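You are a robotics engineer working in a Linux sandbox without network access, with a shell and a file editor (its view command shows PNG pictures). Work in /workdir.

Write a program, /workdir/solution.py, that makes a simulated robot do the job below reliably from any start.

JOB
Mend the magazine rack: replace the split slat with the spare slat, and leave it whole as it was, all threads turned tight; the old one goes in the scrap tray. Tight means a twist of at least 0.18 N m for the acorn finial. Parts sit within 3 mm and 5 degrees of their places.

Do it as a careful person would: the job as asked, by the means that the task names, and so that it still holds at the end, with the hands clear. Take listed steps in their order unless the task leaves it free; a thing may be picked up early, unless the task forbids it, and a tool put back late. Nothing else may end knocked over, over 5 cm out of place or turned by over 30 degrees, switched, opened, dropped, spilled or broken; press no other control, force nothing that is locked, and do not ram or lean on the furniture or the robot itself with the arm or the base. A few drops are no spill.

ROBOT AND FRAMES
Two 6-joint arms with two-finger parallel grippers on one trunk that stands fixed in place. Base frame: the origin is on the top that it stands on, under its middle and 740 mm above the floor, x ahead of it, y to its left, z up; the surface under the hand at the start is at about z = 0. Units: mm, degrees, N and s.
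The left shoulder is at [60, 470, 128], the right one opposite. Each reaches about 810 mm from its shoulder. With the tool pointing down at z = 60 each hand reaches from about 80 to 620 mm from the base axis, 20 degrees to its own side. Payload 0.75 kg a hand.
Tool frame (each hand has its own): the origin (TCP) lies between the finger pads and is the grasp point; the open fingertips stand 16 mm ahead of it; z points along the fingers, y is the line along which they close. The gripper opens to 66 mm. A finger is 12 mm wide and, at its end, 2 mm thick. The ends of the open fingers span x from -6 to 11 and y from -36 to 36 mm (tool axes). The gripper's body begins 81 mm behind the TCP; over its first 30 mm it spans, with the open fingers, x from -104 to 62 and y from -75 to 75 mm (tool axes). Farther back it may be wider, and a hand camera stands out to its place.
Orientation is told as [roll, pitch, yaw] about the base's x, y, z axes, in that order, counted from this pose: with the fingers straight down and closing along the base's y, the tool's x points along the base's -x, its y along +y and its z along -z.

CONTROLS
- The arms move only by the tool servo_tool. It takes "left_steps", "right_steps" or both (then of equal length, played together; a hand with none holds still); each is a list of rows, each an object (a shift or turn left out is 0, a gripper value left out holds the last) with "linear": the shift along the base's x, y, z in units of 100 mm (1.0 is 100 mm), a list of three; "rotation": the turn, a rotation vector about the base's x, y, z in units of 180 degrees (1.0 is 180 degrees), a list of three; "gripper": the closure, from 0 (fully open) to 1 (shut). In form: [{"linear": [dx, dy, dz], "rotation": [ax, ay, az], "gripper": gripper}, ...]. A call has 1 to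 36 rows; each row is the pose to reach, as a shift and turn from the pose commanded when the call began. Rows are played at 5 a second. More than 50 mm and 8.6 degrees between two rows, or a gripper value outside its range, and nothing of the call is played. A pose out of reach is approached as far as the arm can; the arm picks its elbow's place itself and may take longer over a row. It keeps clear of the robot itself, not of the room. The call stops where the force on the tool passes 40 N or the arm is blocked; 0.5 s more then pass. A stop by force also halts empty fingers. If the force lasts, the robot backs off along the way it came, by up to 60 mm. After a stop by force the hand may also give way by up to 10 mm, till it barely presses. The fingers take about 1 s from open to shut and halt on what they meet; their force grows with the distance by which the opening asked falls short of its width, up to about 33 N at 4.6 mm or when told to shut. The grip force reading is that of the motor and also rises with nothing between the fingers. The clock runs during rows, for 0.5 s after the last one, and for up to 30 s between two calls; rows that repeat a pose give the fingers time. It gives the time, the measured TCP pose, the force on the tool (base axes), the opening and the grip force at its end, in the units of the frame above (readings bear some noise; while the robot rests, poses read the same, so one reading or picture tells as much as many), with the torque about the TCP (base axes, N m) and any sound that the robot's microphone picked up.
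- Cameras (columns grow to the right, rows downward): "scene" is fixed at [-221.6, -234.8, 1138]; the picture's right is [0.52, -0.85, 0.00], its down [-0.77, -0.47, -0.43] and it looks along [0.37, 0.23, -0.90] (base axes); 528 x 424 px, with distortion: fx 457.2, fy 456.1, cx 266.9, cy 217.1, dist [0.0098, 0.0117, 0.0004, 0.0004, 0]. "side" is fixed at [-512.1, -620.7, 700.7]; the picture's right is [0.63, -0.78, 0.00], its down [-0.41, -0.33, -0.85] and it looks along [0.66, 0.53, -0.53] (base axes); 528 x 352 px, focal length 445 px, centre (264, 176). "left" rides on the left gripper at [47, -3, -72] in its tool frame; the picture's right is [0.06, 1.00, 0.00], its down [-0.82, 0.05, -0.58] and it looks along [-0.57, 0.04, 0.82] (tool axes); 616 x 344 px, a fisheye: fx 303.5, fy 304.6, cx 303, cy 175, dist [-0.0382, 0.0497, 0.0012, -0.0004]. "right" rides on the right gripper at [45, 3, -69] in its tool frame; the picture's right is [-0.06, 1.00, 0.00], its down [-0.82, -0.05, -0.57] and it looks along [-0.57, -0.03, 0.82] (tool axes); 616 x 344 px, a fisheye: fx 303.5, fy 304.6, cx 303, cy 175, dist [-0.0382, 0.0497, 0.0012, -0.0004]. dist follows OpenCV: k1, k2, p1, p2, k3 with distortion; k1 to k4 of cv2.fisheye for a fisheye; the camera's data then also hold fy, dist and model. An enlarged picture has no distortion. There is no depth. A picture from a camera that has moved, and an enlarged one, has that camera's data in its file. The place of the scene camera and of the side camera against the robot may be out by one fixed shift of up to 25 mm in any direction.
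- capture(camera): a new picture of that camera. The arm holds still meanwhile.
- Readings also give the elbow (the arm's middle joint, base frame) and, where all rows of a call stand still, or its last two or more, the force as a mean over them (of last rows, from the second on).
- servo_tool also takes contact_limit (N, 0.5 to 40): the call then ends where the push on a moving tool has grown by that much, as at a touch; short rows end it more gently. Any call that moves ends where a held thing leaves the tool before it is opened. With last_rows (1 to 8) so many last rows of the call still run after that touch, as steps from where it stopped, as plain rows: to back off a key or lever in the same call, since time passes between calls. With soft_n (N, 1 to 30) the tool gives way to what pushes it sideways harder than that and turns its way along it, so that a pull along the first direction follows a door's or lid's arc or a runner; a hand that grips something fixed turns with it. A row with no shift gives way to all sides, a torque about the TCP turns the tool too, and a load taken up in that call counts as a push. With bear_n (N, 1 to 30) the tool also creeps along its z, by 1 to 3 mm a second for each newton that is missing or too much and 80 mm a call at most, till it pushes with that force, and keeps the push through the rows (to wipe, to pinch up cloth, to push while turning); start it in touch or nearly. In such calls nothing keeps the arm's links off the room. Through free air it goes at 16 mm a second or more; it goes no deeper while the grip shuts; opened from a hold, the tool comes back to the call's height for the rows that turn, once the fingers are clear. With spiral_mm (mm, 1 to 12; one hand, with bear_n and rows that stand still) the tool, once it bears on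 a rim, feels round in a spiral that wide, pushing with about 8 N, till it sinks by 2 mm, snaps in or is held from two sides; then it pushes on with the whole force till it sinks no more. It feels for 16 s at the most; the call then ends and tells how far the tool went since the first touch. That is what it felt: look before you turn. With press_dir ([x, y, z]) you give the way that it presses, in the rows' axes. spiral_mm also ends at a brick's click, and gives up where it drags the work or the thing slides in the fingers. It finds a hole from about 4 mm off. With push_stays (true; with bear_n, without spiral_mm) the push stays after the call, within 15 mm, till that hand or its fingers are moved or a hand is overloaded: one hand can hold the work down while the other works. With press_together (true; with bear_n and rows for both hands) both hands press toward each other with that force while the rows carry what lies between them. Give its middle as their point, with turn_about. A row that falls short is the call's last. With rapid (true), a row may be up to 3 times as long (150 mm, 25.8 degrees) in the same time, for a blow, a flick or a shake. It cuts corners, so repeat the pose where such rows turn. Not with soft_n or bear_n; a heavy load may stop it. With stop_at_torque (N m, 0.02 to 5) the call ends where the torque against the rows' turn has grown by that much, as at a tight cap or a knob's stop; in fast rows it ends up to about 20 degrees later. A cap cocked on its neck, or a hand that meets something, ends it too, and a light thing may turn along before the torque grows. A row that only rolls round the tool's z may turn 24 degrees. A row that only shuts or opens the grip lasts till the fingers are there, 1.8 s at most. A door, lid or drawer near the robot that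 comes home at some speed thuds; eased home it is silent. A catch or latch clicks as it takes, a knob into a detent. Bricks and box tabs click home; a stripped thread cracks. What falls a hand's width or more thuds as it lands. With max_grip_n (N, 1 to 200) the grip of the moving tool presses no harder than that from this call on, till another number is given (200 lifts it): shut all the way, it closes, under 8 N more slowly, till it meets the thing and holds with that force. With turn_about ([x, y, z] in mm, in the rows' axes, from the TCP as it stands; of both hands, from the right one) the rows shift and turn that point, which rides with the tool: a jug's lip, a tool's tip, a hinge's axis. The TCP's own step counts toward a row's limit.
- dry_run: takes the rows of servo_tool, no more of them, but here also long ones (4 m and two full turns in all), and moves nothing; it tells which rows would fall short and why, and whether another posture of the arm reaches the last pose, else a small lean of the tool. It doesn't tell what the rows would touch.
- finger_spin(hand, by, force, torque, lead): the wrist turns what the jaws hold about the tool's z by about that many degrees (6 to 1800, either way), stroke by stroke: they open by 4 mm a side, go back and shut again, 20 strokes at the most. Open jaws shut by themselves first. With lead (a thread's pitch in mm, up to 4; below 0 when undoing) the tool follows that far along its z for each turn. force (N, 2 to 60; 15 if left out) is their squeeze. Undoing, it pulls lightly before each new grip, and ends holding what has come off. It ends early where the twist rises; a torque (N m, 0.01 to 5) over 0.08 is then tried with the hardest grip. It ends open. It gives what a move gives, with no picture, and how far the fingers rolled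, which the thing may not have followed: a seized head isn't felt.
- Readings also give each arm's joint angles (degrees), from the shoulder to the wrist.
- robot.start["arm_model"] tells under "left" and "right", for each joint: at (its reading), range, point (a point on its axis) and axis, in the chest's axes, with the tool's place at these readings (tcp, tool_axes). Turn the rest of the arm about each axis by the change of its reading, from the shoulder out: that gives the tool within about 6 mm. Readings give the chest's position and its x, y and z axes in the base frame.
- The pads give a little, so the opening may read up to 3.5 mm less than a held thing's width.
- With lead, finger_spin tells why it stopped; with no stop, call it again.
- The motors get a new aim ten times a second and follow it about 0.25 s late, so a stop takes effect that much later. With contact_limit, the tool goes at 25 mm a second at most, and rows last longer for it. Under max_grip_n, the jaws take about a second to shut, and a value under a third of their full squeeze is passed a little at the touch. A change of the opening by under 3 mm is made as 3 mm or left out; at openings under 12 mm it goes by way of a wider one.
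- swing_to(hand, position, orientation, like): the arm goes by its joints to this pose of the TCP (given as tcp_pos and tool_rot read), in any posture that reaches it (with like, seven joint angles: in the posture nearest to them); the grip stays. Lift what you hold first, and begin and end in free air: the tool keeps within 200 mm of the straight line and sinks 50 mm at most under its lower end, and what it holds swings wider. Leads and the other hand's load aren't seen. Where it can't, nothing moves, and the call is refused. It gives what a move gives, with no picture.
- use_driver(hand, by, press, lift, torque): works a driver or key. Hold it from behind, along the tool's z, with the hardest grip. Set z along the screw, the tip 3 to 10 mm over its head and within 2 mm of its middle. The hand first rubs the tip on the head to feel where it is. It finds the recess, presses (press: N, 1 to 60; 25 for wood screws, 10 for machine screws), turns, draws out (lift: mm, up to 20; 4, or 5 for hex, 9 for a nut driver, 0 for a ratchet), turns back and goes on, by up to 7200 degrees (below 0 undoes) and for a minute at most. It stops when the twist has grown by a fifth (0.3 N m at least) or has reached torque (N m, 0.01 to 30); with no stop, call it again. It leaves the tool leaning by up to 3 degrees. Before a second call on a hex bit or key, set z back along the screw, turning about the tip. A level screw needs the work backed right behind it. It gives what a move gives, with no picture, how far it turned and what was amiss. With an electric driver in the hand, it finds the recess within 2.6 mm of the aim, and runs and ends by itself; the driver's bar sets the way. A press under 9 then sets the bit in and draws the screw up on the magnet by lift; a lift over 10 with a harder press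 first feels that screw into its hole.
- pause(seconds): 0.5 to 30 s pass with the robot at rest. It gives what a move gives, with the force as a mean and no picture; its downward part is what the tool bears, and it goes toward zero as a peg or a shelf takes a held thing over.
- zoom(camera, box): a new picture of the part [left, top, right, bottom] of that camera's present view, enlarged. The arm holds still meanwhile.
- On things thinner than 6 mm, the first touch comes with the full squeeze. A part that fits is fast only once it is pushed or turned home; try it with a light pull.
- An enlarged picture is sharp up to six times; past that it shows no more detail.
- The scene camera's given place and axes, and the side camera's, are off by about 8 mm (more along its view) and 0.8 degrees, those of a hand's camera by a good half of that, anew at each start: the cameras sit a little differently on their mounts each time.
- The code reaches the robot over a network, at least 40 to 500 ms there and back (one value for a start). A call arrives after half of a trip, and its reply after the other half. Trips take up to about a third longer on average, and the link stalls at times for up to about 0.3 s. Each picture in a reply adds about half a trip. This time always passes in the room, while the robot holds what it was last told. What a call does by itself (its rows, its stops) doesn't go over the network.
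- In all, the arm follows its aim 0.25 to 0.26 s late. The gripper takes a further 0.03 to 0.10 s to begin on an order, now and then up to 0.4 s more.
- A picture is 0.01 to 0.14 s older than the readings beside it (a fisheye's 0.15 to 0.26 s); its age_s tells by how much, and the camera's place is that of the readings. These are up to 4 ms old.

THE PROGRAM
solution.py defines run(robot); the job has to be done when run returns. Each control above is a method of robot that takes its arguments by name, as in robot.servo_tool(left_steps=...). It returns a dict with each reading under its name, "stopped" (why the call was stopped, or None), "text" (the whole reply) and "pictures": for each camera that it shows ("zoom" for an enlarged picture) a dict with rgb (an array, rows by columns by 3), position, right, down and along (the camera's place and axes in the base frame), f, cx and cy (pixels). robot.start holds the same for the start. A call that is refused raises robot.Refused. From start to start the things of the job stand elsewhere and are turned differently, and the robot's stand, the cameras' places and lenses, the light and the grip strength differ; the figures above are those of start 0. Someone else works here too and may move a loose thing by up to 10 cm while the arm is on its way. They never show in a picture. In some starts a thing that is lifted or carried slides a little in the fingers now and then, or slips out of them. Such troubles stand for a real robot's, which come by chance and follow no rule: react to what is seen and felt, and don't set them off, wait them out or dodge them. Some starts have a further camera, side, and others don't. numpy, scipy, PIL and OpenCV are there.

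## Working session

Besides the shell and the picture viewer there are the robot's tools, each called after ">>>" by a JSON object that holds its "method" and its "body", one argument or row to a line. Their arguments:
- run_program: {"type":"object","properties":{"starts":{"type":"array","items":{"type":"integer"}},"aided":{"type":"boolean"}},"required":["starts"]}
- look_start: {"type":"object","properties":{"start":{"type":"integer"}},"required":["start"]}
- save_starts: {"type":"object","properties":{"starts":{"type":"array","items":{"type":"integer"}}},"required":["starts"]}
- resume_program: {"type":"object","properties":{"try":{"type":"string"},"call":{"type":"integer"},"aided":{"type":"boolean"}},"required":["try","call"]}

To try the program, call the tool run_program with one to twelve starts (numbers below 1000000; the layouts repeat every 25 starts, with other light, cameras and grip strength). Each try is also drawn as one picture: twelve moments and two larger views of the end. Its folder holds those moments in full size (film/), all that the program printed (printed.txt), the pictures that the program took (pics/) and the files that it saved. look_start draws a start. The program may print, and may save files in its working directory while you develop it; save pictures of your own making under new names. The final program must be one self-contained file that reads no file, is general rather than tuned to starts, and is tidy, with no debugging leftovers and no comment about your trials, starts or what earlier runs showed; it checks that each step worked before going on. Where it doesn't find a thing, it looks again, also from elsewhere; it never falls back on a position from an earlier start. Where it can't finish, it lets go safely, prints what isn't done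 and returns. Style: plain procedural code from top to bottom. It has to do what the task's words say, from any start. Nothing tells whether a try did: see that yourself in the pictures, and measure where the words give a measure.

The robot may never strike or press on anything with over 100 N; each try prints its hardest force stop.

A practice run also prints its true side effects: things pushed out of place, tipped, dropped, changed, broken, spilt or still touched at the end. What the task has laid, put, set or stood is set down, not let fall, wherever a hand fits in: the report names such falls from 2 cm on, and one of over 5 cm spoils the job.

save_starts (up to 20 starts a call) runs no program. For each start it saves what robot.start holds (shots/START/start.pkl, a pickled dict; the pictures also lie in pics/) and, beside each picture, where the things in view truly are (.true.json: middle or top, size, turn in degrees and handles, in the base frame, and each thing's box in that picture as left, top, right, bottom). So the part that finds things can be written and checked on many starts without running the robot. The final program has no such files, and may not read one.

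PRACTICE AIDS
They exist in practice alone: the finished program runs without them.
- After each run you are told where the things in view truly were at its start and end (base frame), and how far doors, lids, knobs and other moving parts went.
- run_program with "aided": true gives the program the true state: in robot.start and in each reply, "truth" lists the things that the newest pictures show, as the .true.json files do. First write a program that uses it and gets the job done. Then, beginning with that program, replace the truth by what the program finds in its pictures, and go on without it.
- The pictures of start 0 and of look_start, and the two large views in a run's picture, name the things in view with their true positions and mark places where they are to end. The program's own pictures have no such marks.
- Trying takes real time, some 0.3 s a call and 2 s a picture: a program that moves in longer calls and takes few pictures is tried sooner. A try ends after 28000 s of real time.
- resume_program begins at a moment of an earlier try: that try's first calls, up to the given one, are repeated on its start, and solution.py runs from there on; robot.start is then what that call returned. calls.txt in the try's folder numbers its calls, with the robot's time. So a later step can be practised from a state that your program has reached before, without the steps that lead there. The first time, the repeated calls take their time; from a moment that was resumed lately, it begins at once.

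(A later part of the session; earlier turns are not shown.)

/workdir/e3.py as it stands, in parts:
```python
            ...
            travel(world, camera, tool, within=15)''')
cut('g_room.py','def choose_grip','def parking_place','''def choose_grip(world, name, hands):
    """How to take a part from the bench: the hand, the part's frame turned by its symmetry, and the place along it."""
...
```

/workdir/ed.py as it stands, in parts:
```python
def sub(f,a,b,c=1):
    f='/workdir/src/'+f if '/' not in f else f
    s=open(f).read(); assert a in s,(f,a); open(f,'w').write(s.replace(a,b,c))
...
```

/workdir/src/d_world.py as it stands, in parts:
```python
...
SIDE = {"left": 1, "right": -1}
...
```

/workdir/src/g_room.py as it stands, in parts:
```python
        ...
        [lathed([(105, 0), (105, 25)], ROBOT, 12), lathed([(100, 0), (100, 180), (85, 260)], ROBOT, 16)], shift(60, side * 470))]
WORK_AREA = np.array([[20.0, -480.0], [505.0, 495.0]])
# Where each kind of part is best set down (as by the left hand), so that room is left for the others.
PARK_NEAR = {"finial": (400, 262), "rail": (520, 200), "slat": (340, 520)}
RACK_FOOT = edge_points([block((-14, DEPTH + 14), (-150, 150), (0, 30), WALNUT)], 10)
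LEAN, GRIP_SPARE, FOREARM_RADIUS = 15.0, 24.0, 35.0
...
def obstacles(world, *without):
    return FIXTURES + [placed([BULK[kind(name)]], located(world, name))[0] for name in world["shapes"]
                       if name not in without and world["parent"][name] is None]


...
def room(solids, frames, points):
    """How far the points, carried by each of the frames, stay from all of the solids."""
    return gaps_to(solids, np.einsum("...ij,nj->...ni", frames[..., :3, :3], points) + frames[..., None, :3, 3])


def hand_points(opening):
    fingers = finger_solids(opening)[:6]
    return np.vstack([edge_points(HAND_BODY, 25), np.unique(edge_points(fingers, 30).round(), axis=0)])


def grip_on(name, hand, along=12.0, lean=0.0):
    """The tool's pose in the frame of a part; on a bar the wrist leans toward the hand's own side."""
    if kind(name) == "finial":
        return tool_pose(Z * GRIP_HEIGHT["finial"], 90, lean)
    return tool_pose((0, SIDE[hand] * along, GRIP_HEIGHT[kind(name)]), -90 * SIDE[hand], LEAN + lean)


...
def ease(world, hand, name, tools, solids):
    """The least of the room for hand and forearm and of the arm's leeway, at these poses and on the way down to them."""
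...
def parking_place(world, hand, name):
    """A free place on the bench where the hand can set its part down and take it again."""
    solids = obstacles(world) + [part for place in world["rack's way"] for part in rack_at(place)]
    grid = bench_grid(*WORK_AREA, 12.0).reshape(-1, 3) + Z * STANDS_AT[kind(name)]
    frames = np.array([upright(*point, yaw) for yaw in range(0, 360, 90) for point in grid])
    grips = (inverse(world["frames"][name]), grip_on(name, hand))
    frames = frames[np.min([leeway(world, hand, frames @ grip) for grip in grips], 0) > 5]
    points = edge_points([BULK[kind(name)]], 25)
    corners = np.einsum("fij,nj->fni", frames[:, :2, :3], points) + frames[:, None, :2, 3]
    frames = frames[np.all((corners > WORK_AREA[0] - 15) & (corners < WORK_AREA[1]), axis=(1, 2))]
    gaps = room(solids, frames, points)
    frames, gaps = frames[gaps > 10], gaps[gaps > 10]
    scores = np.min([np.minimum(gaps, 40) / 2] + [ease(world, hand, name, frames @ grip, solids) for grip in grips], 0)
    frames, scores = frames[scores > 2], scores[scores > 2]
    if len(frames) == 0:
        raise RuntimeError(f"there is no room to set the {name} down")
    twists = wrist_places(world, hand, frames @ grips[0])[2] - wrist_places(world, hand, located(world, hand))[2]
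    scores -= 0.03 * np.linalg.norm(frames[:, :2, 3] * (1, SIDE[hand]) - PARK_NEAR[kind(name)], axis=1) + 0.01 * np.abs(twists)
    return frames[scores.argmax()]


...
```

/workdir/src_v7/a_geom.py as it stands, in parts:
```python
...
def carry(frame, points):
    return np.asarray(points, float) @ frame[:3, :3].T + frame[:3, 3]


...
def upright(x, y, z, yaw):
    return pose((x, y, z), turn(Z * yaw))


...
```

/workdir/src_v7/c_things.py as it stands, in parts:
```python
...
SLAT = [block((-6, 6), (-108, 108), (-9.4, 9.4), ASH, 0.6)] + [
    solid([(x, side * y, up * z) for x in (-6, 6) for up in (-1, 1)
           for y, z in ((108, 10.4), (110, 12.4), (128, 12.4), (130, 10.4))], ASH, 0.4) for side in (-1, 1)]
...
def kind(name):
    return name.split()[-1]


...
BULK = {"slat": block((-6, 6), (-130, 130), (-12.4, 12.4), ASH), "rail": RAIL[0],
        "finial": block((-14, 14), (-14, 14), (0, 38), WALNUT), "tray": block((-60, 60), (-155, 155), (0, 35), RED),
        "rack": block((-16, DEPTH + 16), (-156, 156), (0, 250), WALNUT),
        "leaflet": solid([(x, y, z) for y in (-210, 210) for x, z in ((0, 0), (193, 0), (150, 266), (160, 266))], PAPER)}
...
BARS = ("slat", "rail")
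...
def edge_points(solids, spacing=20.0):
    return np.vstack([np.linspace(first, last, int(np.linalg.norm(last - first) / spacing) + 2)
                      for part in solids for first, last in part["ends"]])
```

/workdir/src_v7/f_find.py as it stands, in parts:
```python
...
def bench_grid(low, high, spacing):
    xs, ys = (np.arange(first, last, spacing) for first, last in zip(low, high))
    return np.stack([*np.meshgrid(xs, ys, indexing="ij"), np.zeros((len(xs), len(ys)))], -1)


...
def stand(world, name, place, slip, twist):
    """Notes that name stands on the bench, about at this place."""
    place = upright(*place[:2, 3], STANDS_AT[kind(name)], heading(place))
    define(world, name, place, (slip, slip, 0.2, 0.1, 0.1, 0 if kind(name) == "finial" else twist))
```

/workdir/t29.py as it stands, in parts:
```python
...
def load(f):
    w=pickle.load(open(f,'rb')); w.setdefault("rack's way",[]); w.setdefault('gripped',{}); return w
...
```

View /workdir/v/m.png

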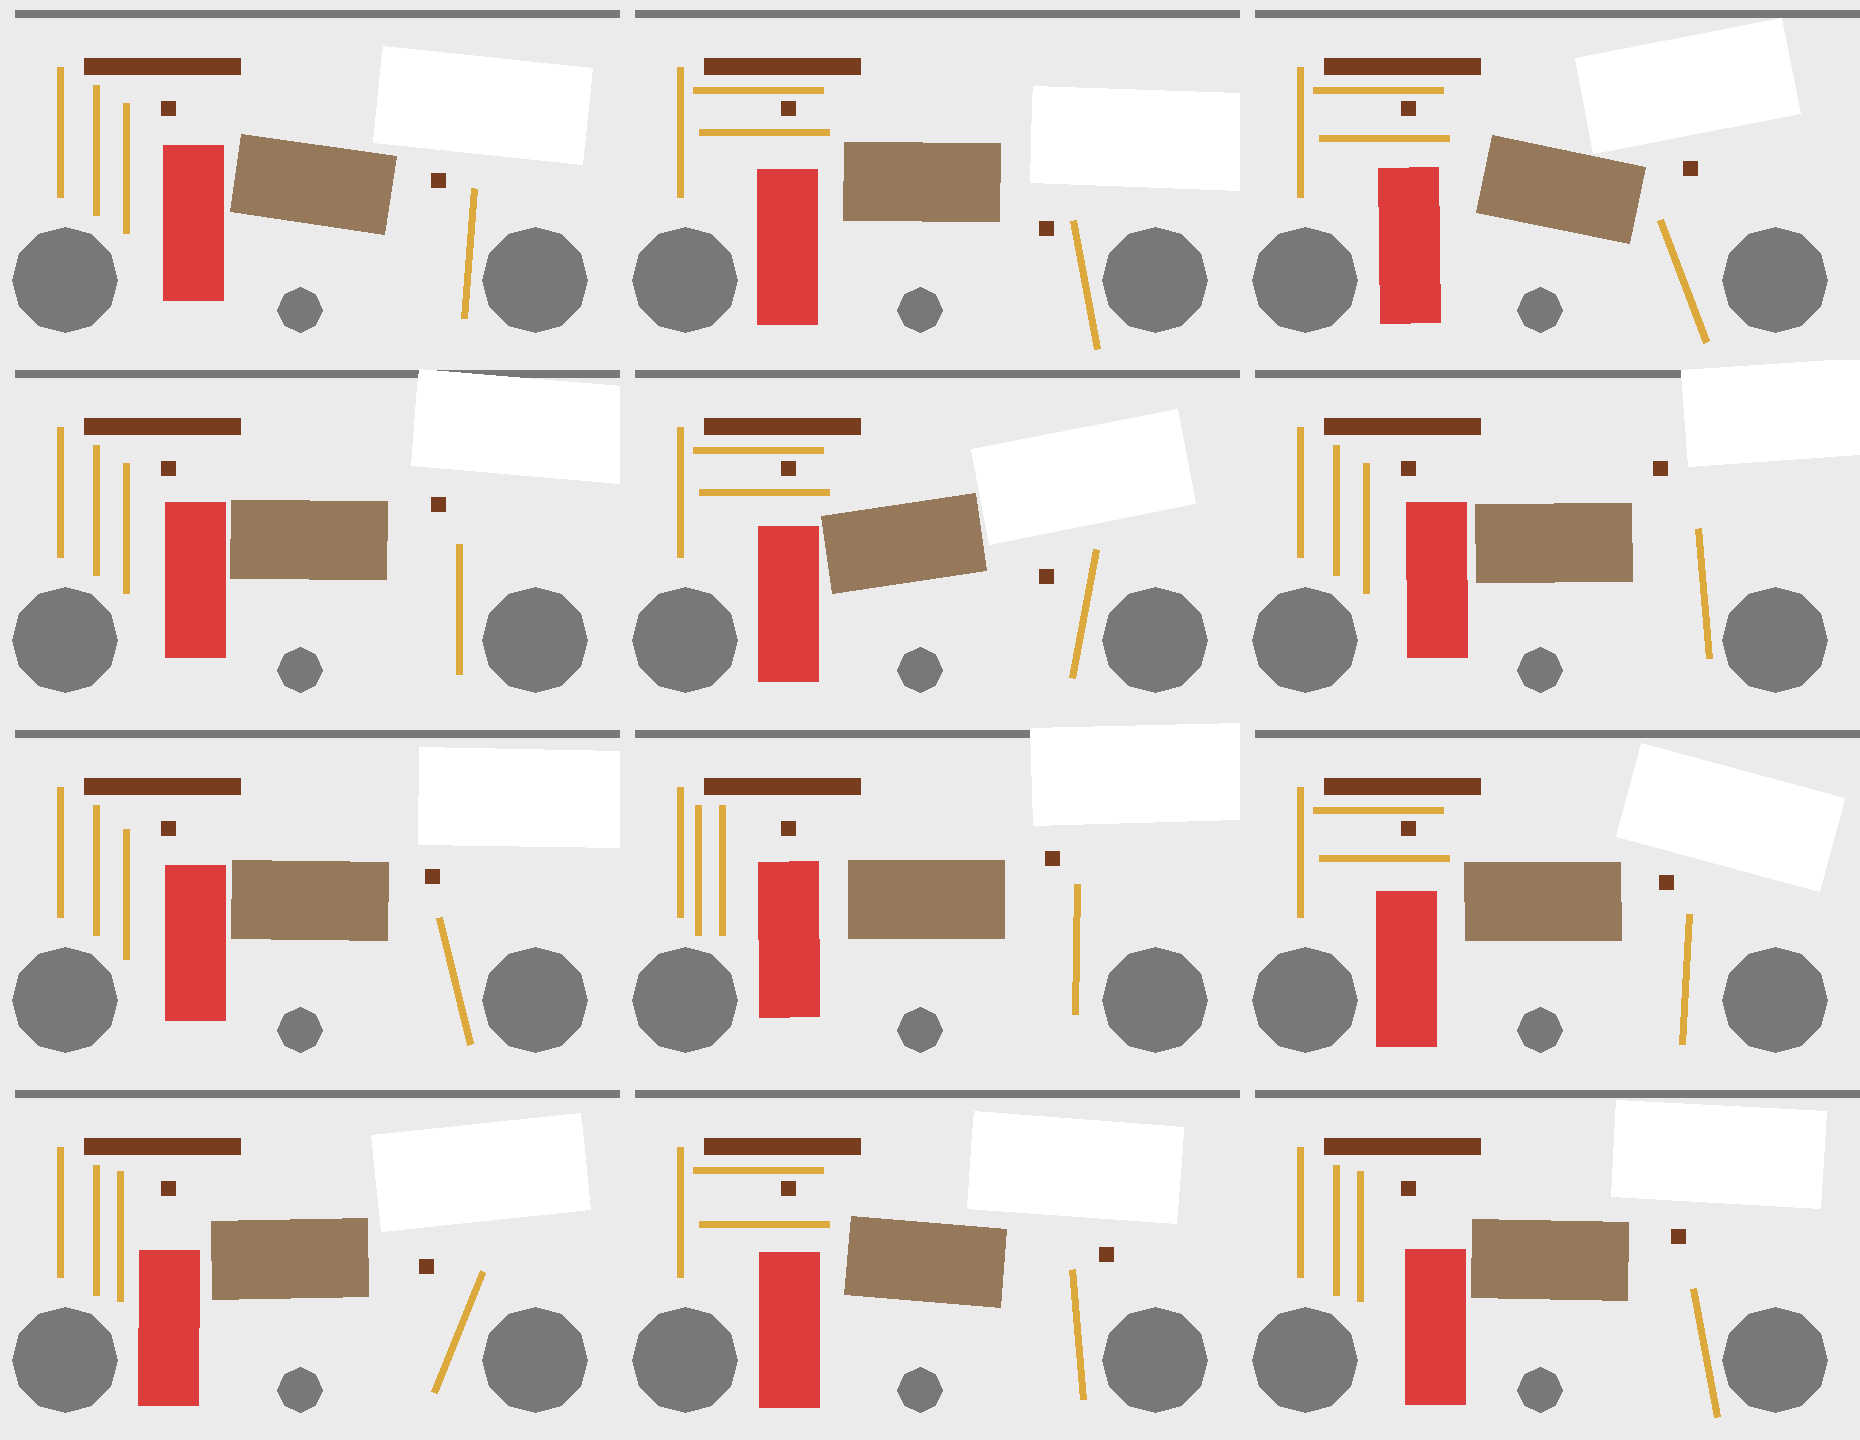

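```bash
cd /workdir && python3 - <<'E'
from ed import *
sub('g_room.py','np.minimum(gaps, 40) / 2]','np.minimum(gaps / 3, 11 if kind(name) in BARS else 20)]')
sub('g_room.py','bench_grid(*WORK_AREA, 12.0)','bench_grid(*WORK_AREA, 10.0)')
sub('g_room.py','"slat": (340, 520)}','"slat": (320, 600)}')
sub('g_room.py','"rail": (520, 200)','"rail": (560, 230)')
E
python3 t29.py
```

```text
nial(240,-270,180) nial(410,260,-90) rail(480,290,0) slat(330,480,90) slat(300,360,90) slat(320,440,90) [21. 27. 15.  7. 19.  7.] 1.3s
nial(160,-240,180) nial(400,260,-90) rail(480,260,0) slat(340,480,90) slat(330,440,90) slat(310,390,90) [21. 34. 18.  7.  7.  9.] 1.3s
nial(260,-310,180) nial(400,260,-90) rail(480,260,0) slat(340,480,90) slat(340,310,0) slat(440,330,0) [20. 23.  5. 13. 20.  3.] 1.2s
nial(320,-270,-90) nial(410,260,-90) rail(480,180,0) slat(340,480,90) slat(330,410,90) slat(300,340,90) [19. 19. 12. 14. 14. 14.] 1.6s
nial(180,-250,-90) nial(400,260,0) rail(480,260,0) slat(340,480,90) slat(330,440,90) slat(310,380,90) [28. 28. 18.  7.  7.  9.] 1.2s
nial(430,-210,0) nial(410,260,-90) rail(480,180,0) slat(340,480,90) slat(330,410,90) slat(300,340,90) [19. 19. 15. 14. 14. 14.] 1.4s
nial(280,-360,-90) nial(410,260,-90) rail(480,180,0) slat(340,480,90) slat(330,410,90) slat(300,340,90) [32. 19. 11. 14. 14. 14.] 1.6s
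nial(330,-400,180) nial(410,260,-90) rail(480,180,0) slat(340,480,90) slat(330,410,90) slat(370,150,0) [26. 19. 14. 14. 14.  6.] 1.5s
nial(290,-250,180) nial(400,260,-90) rail(480,260,0) slat(340,480,90) slat(330,440,90) slat(290,360,-90) [22. 30. 18.  7.  7. 15.] 1.4s
nial(240,-250,-90) nial(400,260,-90) rail(480,260,0) slat(340,480,90) slat(300,370,-90) slat(330,440,90) [21. 22. 18.  7. 14.  7.] 1.1s
nial(260,-380,180) nial(400,260,-90) rail(480,260,0) slat(340,480,90) slat(330,310,0) slat(440,330,0) [19. 23.  5. 13. 19.  3.] 1.1s
nial(290,-280,-90) nial(400,260,-90) rail(480,260,0) slat(340,480,90) slat(300,360,90) slat(330,440,90) [21. 30. 18.  7. 19.  7.] 1.3s
```

```bash
cd /workdir && python3 - <<'E'
from ed import *
sub('g_room.py','''    scores = np.min([np.minimum(gaps / 3, 11 if kind(name) in BARS else 20)] + [ease(world, hand, name, frames @ grip, solids) for grip in grips], 0)
''','''    enough = np.minimum(gaps / 36, 1) * (8 if kind(name) == "slat" else 18)
    scores = np.min([enough] + [ease(world, hand, name, frames @ grip, solids) for grip in grips], 0)
''')
sub('g_room.py','scores -= 0.03 * np.linalg.norm(frames[:, :2, 3] * (1, SIDE[hand]) - PARK_NEAR[kind(name)], axis=1) + 0.01 * np.abs(twists)',
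 'scores -= 0.02 * np.linalg.norm(frames[:, :2, 3] * (1, SIDE[hand]) - PARK_NEAR[kind(name)], axis=1) + 0.005 * np.abs(twists)')
E
python3 t29.py
```

```text
nial(260,-280,180) nial(400,260,-90) rail(480,270,0) slat(340,480,90) slat(290,350,90) slat(310,440,90) [21. 19. 18.  7. 19.  7.] 1.3s
nial(170,-250,180) nial(400,260,-90) rail(480,270,0) slat(340,480,90) slat(310,430,90) slat(310,390,90) [19. 34. 18.  9.  7.  7.] 1.4s
nial(290,-300,180) nial(400,260,-90) rail(480,270,0) slat(340,480,90) slat(330,310,0) slat(440,320,0) [18. 23.  2. 13. 15.  3.] 1.1s
nial(340,-260,180) nial(400,260,-90) rail(480,270,0) slat(340,480,90) slat(290,350,90) slat(310,440,90) [23. 21. 18.  7. 19.  7.] 1.2s
nial(200,-260,-90) nial(400,260,0) rail(480,270,0) slat(340,480,90) slat(310,430,90) slat(310,390,90) [26. 28. 18.  9.  7.  7.] 1.1s
nial(400,-240,180) nial(400,260,-90) rail(480,270,0) slat(340,480,90) slat(290,350,90) slat(310,440,90) [20. 22. 18.  7. 19.  7.] 1.4s
nial(310,-270,180) nial(400,260,-90) rail(480,270,0) slat(340,480,90) slat(290,350,90) slat(310,440,90) [23. 19. 18.  7. 19.  7.] 1.2s
nial(350,-260,180) nial(400,260,-90) rail(480,270,0) slat(340,480,90) slat(310,430,90) slat(310,390,90) [21. 21. 18.  9.  7.  7.] 1.2s
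nial(300,-250,180) nial(400,260,-90) rail(480,270,0) slat(340,480,90) slat(310,430,90) slat(310,390,90) [21. 34. 18.  9.  7.  7.] 1.3s
nial(270,-270,180) nial(400,260,-90) rail(480,270,0) slat(340,480,90) slat(290,370,-90) slat(310,430,90) [30. 22. 18.  9.  9.  9.] 1.2s
nial(290,-260,180) nial(400,260,-90) rail(480,270,0) slat(340,480,90) slat(320,310,0) slat(360,320,0) [21. 19. 18. 10.  7.  7.] 1.1s
nial(320,-270,180) nial(400,260,-90) rail(480,270,0) slat(340,480,90) slat(290,350,90) slat(310,390,90) [28. 22. 18. 19.  7.  7.] 1.3s
```

View /workdir/v/m.png

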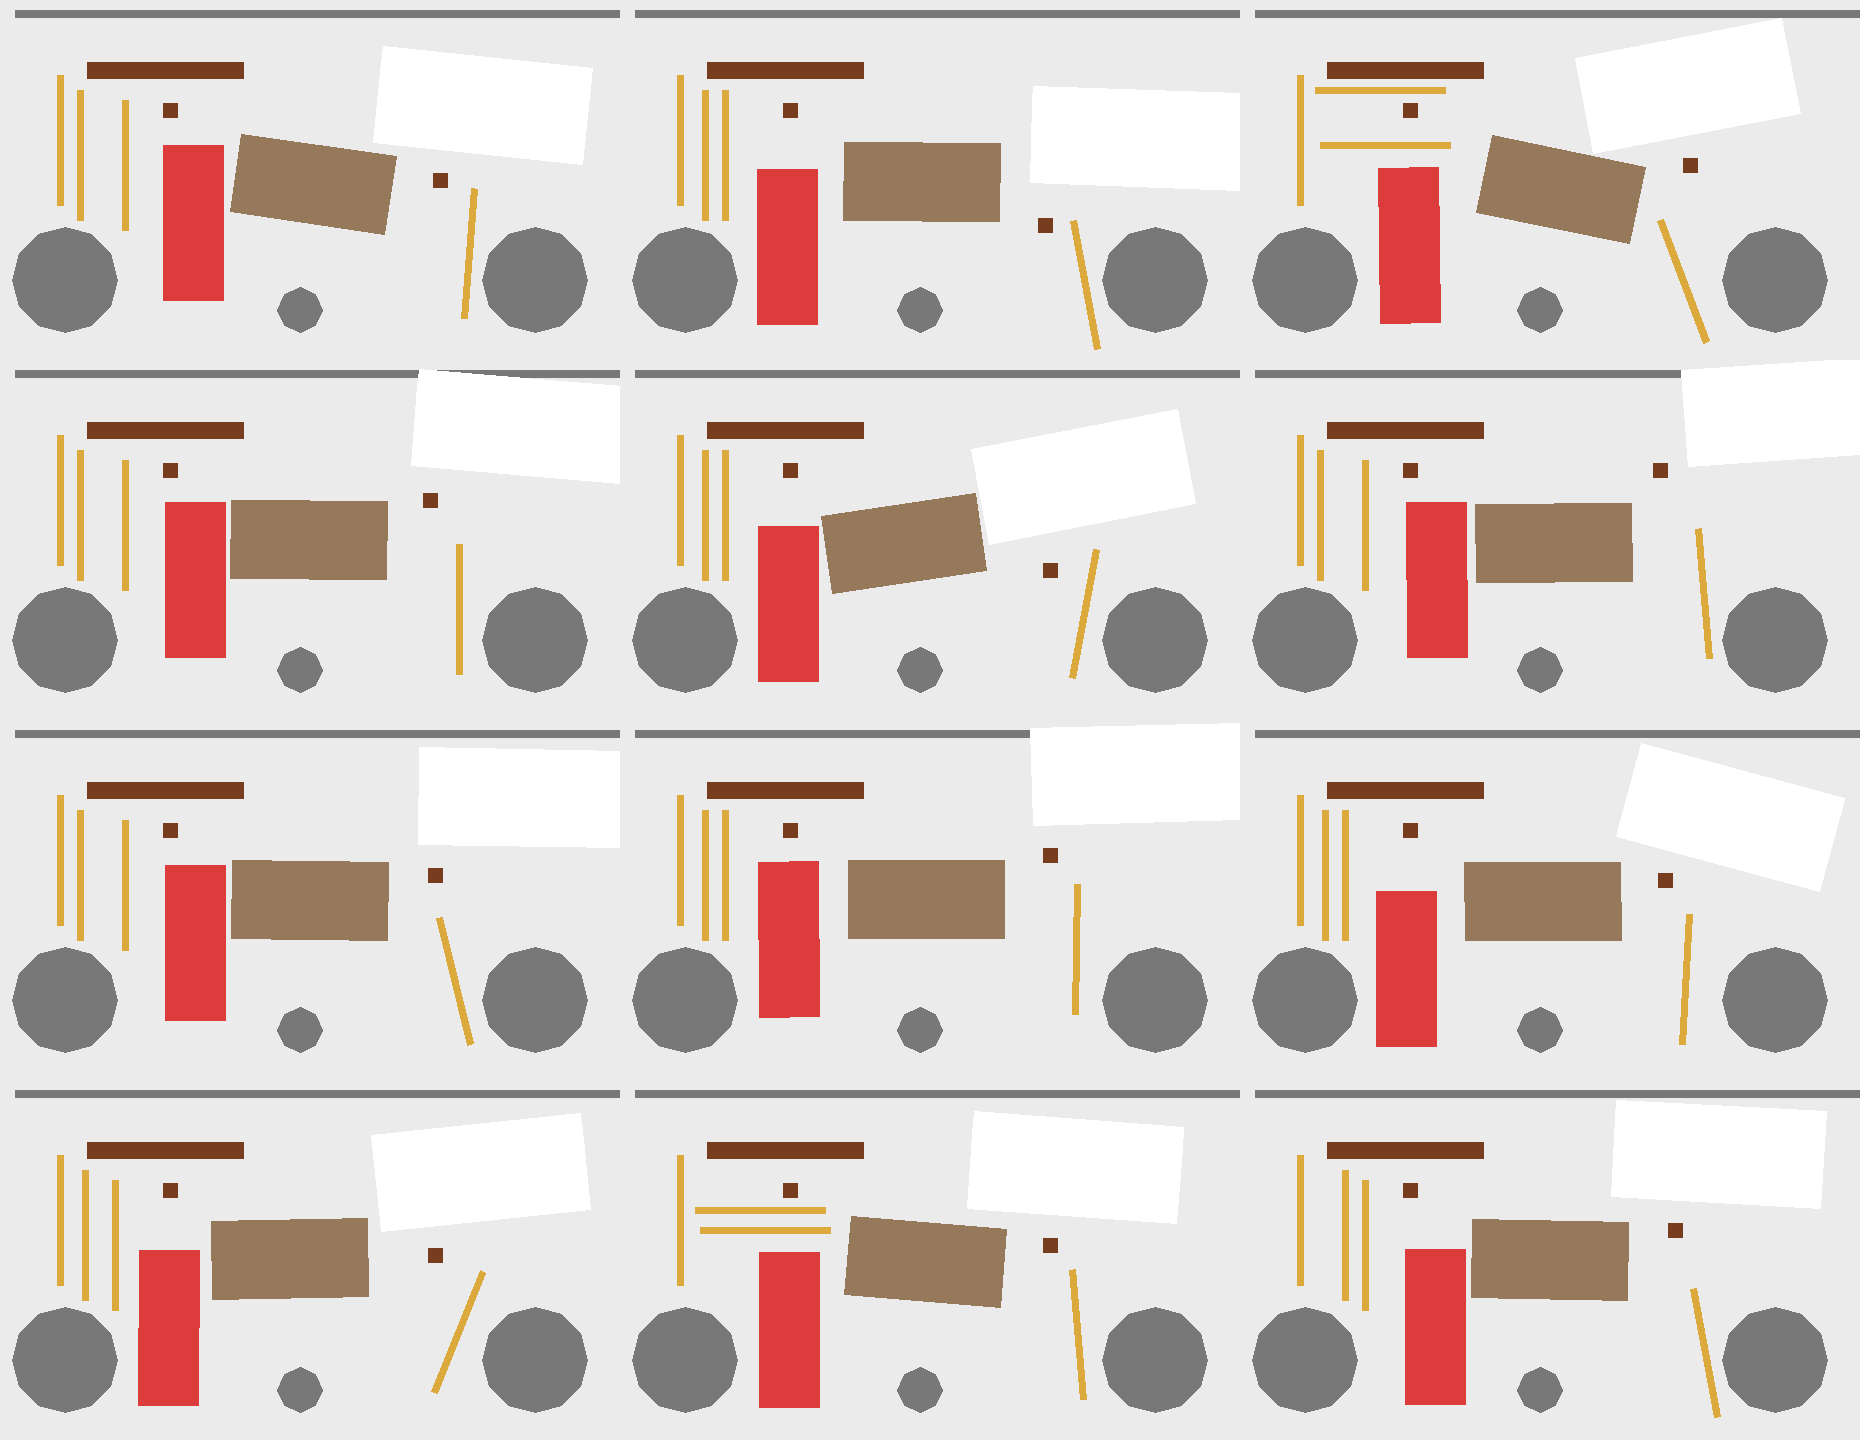

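```bash
cd /workdir && python3 - <<'E'
from ed import *
sub('g_room.py','enough = np.minimum(gaps / 36, 1) * (8 if kind(name) == "slat" else 18)','enough = np.minimum(gaps / 2, 8.5 if kind(name) == "slat" else 18)')
sub('g_room.py','[505.0, 495.0]','[510.0, 500.0]')
E
python3 t29.py
```

```text
nial(260,-280,180) nial(400,260,-90) rail(490,270,0) slat(330,490,90) slat(320,410,90) slat(330,450,90) [21. 19. 19.  7.  7.  7.] 1.4s
nial(170,-250,180) nial(400,260,-90) rail(490,270,0) slat(330,490,90) slat(320,410,90) slat(330,450,90) [19. 34. 19.  7.  7.  7.] 1.3s
nial(290,-300,180) nial(400,260,-90) rail(490,270,0) slat(330,490,90) slat(320,410,90) slat(330,450,90) [18. 34. 19.  7.  7.  7.] 1.2s
nial(340,-260,180) nial(400,260,-90) rail(490,270,0) slat(330,490,90) slat(320,410,90) slat(330,450,90) [23. 21. 19.  7.  7.  7.] 1.4s
nial(200,-260,-90) nial(400,260,0) rail(490,270,0) slat(330,490,90) slat(320,410,90) slat(330,450,90) [26. 28. 19.  7.  7.  7.] 1.2s
nial(400,-240,180) nial(400,260,-90) rail(490,270,0) slat(330,490,90) slat(320,410,90) slat(330,450,90) [20. 23. 19.  7.  7.  7.] 1.4s
nial(310,-270,180) nial(400,260,-90) rail(490,270,0) slat(330,490,90) slat(320,410,90) slat(330,450,90) [23. 19. 19.  7.  7.  7.] 1.4s
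nial(350,-260,180) nial(400,260,-90) rail(490,270,0) slat(330,490,90) slat(320,410,90) slat(330,450,90) [21. 21. 19.  7.  7.  7.] 1.4s
nial(300,-250,180) nial(400,260,-90) rail(490,270,0) slat(330,490,90) slat(320,410,90) slat(330,450,90) [21. 34. 19.  7.  7.  7.] 1.2s
nial(270,-270,180) nial(400,260,-90) rail(490,270,0) slat(330,490,90) slat(320,410,90) slat(330,450,90) [30. 22. 19.  7.  7.  7.] 1.2s
nial(290,-260,180) nial(400,260,-90) rail(490,270,0) slat(330,490,90) slat(320,410,90) slat(330,450,90) [21. 34. 19.  7.  7.  7.] 1.2s
nial(320,-270,180) nial(400,260,-90) rail(490,270,0) slat(330,490,90) slat(320,410,90) slat(330,450,90) [28. 34. 19.  7.  7.  7.] 1.4s
```

```bash
cd /workdir && python3 - <<'E'
from ed import *
sub('g_room.py','enough = np.minimum(gaps / 2, 8.5 if kind(name) == "slat" else 18)','enough = np.minimum(gaps / 3, 6.5) if kind(name) == "slat" else np.minimum(gaps / 1.5, 18)')
sub('g_room.py','''    gaps = room(solids, frames, points)
    frames, gaps = frames[gaps > 10], gaps[gaps > 10]''','''    gaps = room(solids, frames, points + np.sign(points) * X * GRIP_SPARE / 2)
    frames, gaps = frames[gaps > 6], gaps[gaps > 6]''')
E
python3 t29.py
```

```text
nial(260,-280,180) nial(400,260,-90) rail(490,270,0) slat(330,490,90) slat(320,420,90) slat(320,490,90) [21. 19. 19. 11. 14. 11.] 1.1s
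nial(190,-250,180) nial(400,260,-90) rail(490,270,0) slat(330,490,90) slat(320,420,90) slat(320,490,90) [24. 34. 19. 11. 14. 11.] 1.1s
nial(290,-300,180) nial(400,260,-90) rail(490,270,0) slat(330,490,90) slat(320,420,90) slat(320,490,90) [18. 34. 19. 11. 14. 11.] 1.1s
nial(340,-260,180) nial(400,260,-90) rail(490,270,0) slat(330,490,90) slat(320,420,90) slat(320,490,90) [23. 21. 19. 11. 14. 11.] 1.3s
nial(200,-260,-90) nial(400,260,0) rail(490,270,0) slat(330,490,90) slat(320,420,90) slat(320,490,90) [26. 28. 19. 11. 14. 11.] 1.1s
nial(400,-240,180) nial(400,260,-90) rail(490,270,0) slat(330,490,90) slat(320,420,90) slat(320,490,90) [20. 23. 19. 11. 14. 11.] 1.4s
nial(310,-270,180) nial(400,260,-90) rail(490,270,0) slat(330,490,90) slat(320,420,90) slat(320,490,90) [23. 19. 19. 11. 14. 11.] 1.3s
nial(350,-260,180) nial(400,260,-90) rail(490,270,0) slat(330,490,90) slat(320,420,90) slat(320,490,90) [21. 21. 19. 11. 14. 11.] 1.2s
nial(280,-260,-90) nial(400,260,-90) rail(490,270,0) slat(330,490,90) slat(320,420,90) slat(320,490,90) [22. 34. 19. 11. 14. 11.] 1.2s
nial(270,-280,180) nial(400,260,-90) rail(490,270,0) slat(330,490,90) slat(320,420,90) slat(320,490,90) [30. 22. 19. 11. 14. 11.] 1.1s
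nial(290,-260,180) nial(400,260,-90) rail(490,270,0) slat(330,490,90) slat(320,420,90) slat(320,490,90) [21. 34. 19. 11. 14. 11.] 1.1s
nial(320,-270,180) nial(400,260,-90) rail(490,270,0) slat(330,490,90) slat(320,420,90) slat(320,490,90) [28. 34. 19. 11. 14. 11.] 1.3s
```

```bash
cd /workdir && python3 - <<'E'
from ed import *
sub('g_room.py','''    gaps = room(solids, frames, points + np.sign(points) * X * GRIP_SPARE / 2)''','''    gaps = room(solids, frames, np.vstack([points, points + np.sign(points) * X * GRIP_SPARE / 2]))''')
sub('g_room.py','''    points = edge_points([BULK[kind(name)]], 25)
    corners''','''    points = edge_points([BULK[kind(name)]], 15)
    corners''')
E
python3 t29.py
```

```text
nial(260,-280,180) nial(400,260,-90) rail(490,270,0) slat(330,490,90) slat(320,420,90) slat(320,370,90) [21. 19. 19. 14.  9.  9.] 2.1s
nial(190,-250,180) nial(400,260,-90) rail(490,270,0) slat(330,490,90) slat(320,420,90) slat(330,380,90) [24. 34. 19. 14.  7.  7.] 2.1s
nial(290,-300,180) nial(400,260,-90) rail(490,270,0) slat(330,490,90) slat(320,420,90) slat(320,380,90) [18. 34. 19. 14.  7.  7.] 1.9s
nial(340,-260,180) nial(400,260,-90) rail(490,270,0) slat(330,490,90) slat(320,420,90) slat(320,370,90) [23. 21. 19. 14.  9.  9.] 2.1s
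nial(200,-260,-90) nial(400,260,0) rail(490,270,0) slat(330,490,90) slat(320,420,90) slat(320,380,90) [26. 28. 19. 14.  7.  7.] 1.9s
nial(400,-240,180) nial(400,260,-90) rail(490,270,0) slat(330,490,90) slat(320,420,90) slat(320,370,90) [20. 23. 19. 14.  9.  9.] 2.1s
nial(310,-270,180) nial(400,260,-90) rail(490,270,0) slat(330,490,90) slat(320,420,90) slat(320,370,90) [23. 19. 19. 14.  9.  9.] 2.2s
nial(350,-260,180) nial(400,260,-90) rail(490,270,0) slat(330,490,90) slat(320,420,90) slat(320,380,90) [21. 21. 19. 14.  7.  7.] 2.0s
nial(280,-260,-90) nial(400,260,-90) rail(490,270,0) slat(330,490,90) slat(320,420,90) slat(330,380,90) [22. 34. 19. 14.  7.  7.] 1.8s
nial(270,-280,180) nial(400,260,-90) rail(490,270,0) slat(330,490,90) slat(320,420,90) slat(300,370,-90) [30. 22. 19. 14.  9.  9.] 1.9s
nial(290,-260,180) nial(400,260,-90) rail(490,270,0) slat(330,490,90) slat(320,420,90) slat(270,360,-90) [21. 30. 19. 14.  9.  9.] 2.0s
nial(320,-270,180) nial(400,260,-90) rail(490,270,0) slat(330,490,90) slat(320,420,90) slat(320,370,90) [28. 34. 19. 14.  9.  9.] 2.0s
```

```bash
cd /workdir && cat > /tmp/q.py <<'E'
import sys; sys.path.insert(0,'/workdir')
from t29 import *
w=load('/workdir/runs/029_start10/step02.pkl')
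stand(w,'a slat',upright(330,490,0,90),1,1); w['shapes']['a slat']=SLAT
for y in range(460,400,-5):
    T=np.array([upright(x,y,12.4,90)@grip_on('slat','left') for x in (320,330)])
    print(490-y,ease(w,'left','slat',T,obstacles(w)), room(obstacles(w)[-1:],T,hand_points(34.8)))
P=carry(upright(0,0,12.4,0)@grip_on('slat','left'),hand_points(34.8)); print(P[(P[:,2]<42)&(P[:,0]>0)].round(1))
E
python3 /tmp/q.py
```

```text
30 [-3. -3.] [-3. -3.]
35 [2. 2.] [2. 2.]
40 [4.76 7.  ] [7. 7.]
45 [4.77 9.29] [9.29 9.29]
50 [4.77 9.29] [9.29 9.29]
55 [4.78 9.29] [9.29 9.29]
60 [5.08 9.29] [9.29 9.29]
65 [6.09 9.29] [9.29 9.29]
70 [ 7.14 14.  ] [14. 14.]
75 [ 8.24 17.72] [19. 19.]
80 [ 9.37 18.81] [24. 24.]
85 [10.54 19.03] [29. 29.]
[[20.   3.7 31.9]
 [27.   3.7 31.9]
 [17.   5.9  5.5]
 [19.   5.9  5.5]
 [19.  18.3 20.8]
 [27.  18.3 20.8]
 [17.  15.6  2.9]
 [19.  15.6  2.9]
 [22.  27.4 39.1]
 [50.  27.4 39.1]
 [19.  23.1 19.5]
 [27.  23.1 19.5]
 [21.  31.7 35.8]
 [35.  31.7 35.8]
 [22.  34.3 34.1]
 [50.  34.3 34.1]
 [29.  37.8 39.4]
 [37.  37.8 39.4]
 [22.  42.8 34.9]
 [50.  42.8 34.9]
 [22.  47.8 41.9]
 [50.  47.8 41.9]]
```

```bash
cd /workdir && python3 - <<'E'
from ed import *
sub('g_room.py','"slat": (320, 600)}','"slat": (360, 620)}')
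sub('g_room.py','"rail": (560, 230)','"rail": (560, 190)')
E
python3 t29.py
```

```text
nial(260,-280,180) nial(400,260,-90) rail(490,270,0) slat(360,490,90) slat(320,420,90) slat(320,370,90) [21. 19. 19. 14.  9.  9.] 2.1s
nial(190,-250,180) nial(400,260,-90) rail(490,270,0) slat(360,490,90) slat(320,420,90) slat(330,380,90) [24. 34. 19. 14.  7.  7.] 1.8s
nial(290,-300,180) nial(400,260,-90) rail(490,270,0) slat(360,490,90) slat(320,420,90) slat(320,380,90) [18. 34. 19. 14.  7.  7.] 1.9s
nial(340,-260,180) nial(400,260,-90) rail(470,180,0) slat(360,490,90) slat(360,440,90) slat(360,390,90) [23. 21. 18.  9.  9.  9.] 2.0s
nial(200,-260,-90) nial(400,260,0) rail(490,270,0) slat(360,490,90) slat(320,420,90) slat(320,380,90) [26. 28. 19. 14.  7.  7.] 1.9s
nial(400,-240,180) nial(400,260,-90) rail(470,180,0) slat(360,490,90) slat(360,440,90) slat(360,390,90) [20. 23. 18.  9.  9.  9.] 2.2s
nial(310,-270,180) nial(400,260,-90) rail(470,180,0) slat(360,490,90) slat(360,440,90) slat(360,390,90) [23. 19. 18.  9.  9.  9.] 2.1s
nial(350,-260,180) nial(400,260,-90) rail(470,180,0) slat(360,490,90) slat(360,440,90) slat(360,390,90) [21. 21. 18.  9.  9.  9.] 1.9s
nial(280,-260,-90) nial(400,260,-90) rail(490,270,0) slat(360,490,90) slat(320,420,90) slat(330,380,90) [22. 34. 19. 14.  7.  7.] 1.9s
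nial(270,-280,180) nial(400,260,-90) rail(470,180,0) slat(360,490,90) slat(360,440,90) slat(360,390,90) [30. 22. 18.  9.  9.  9.] 2.0s
nial(290,-260,180) nial(400,260,-90) rail(490,270,0) slat(360,490,90) slat(320,420,90) slat(270,360,-90) [21. 30. 19. 14.  9.  9.] 1.8s
nial(320,-270,180) nial(400,260,-90) rail(490,270,0) slat(360,490,90) slat(320,420,90) slat(320,370,90) [28. 34. 19. 14.  9.  9.] 2.1s
```

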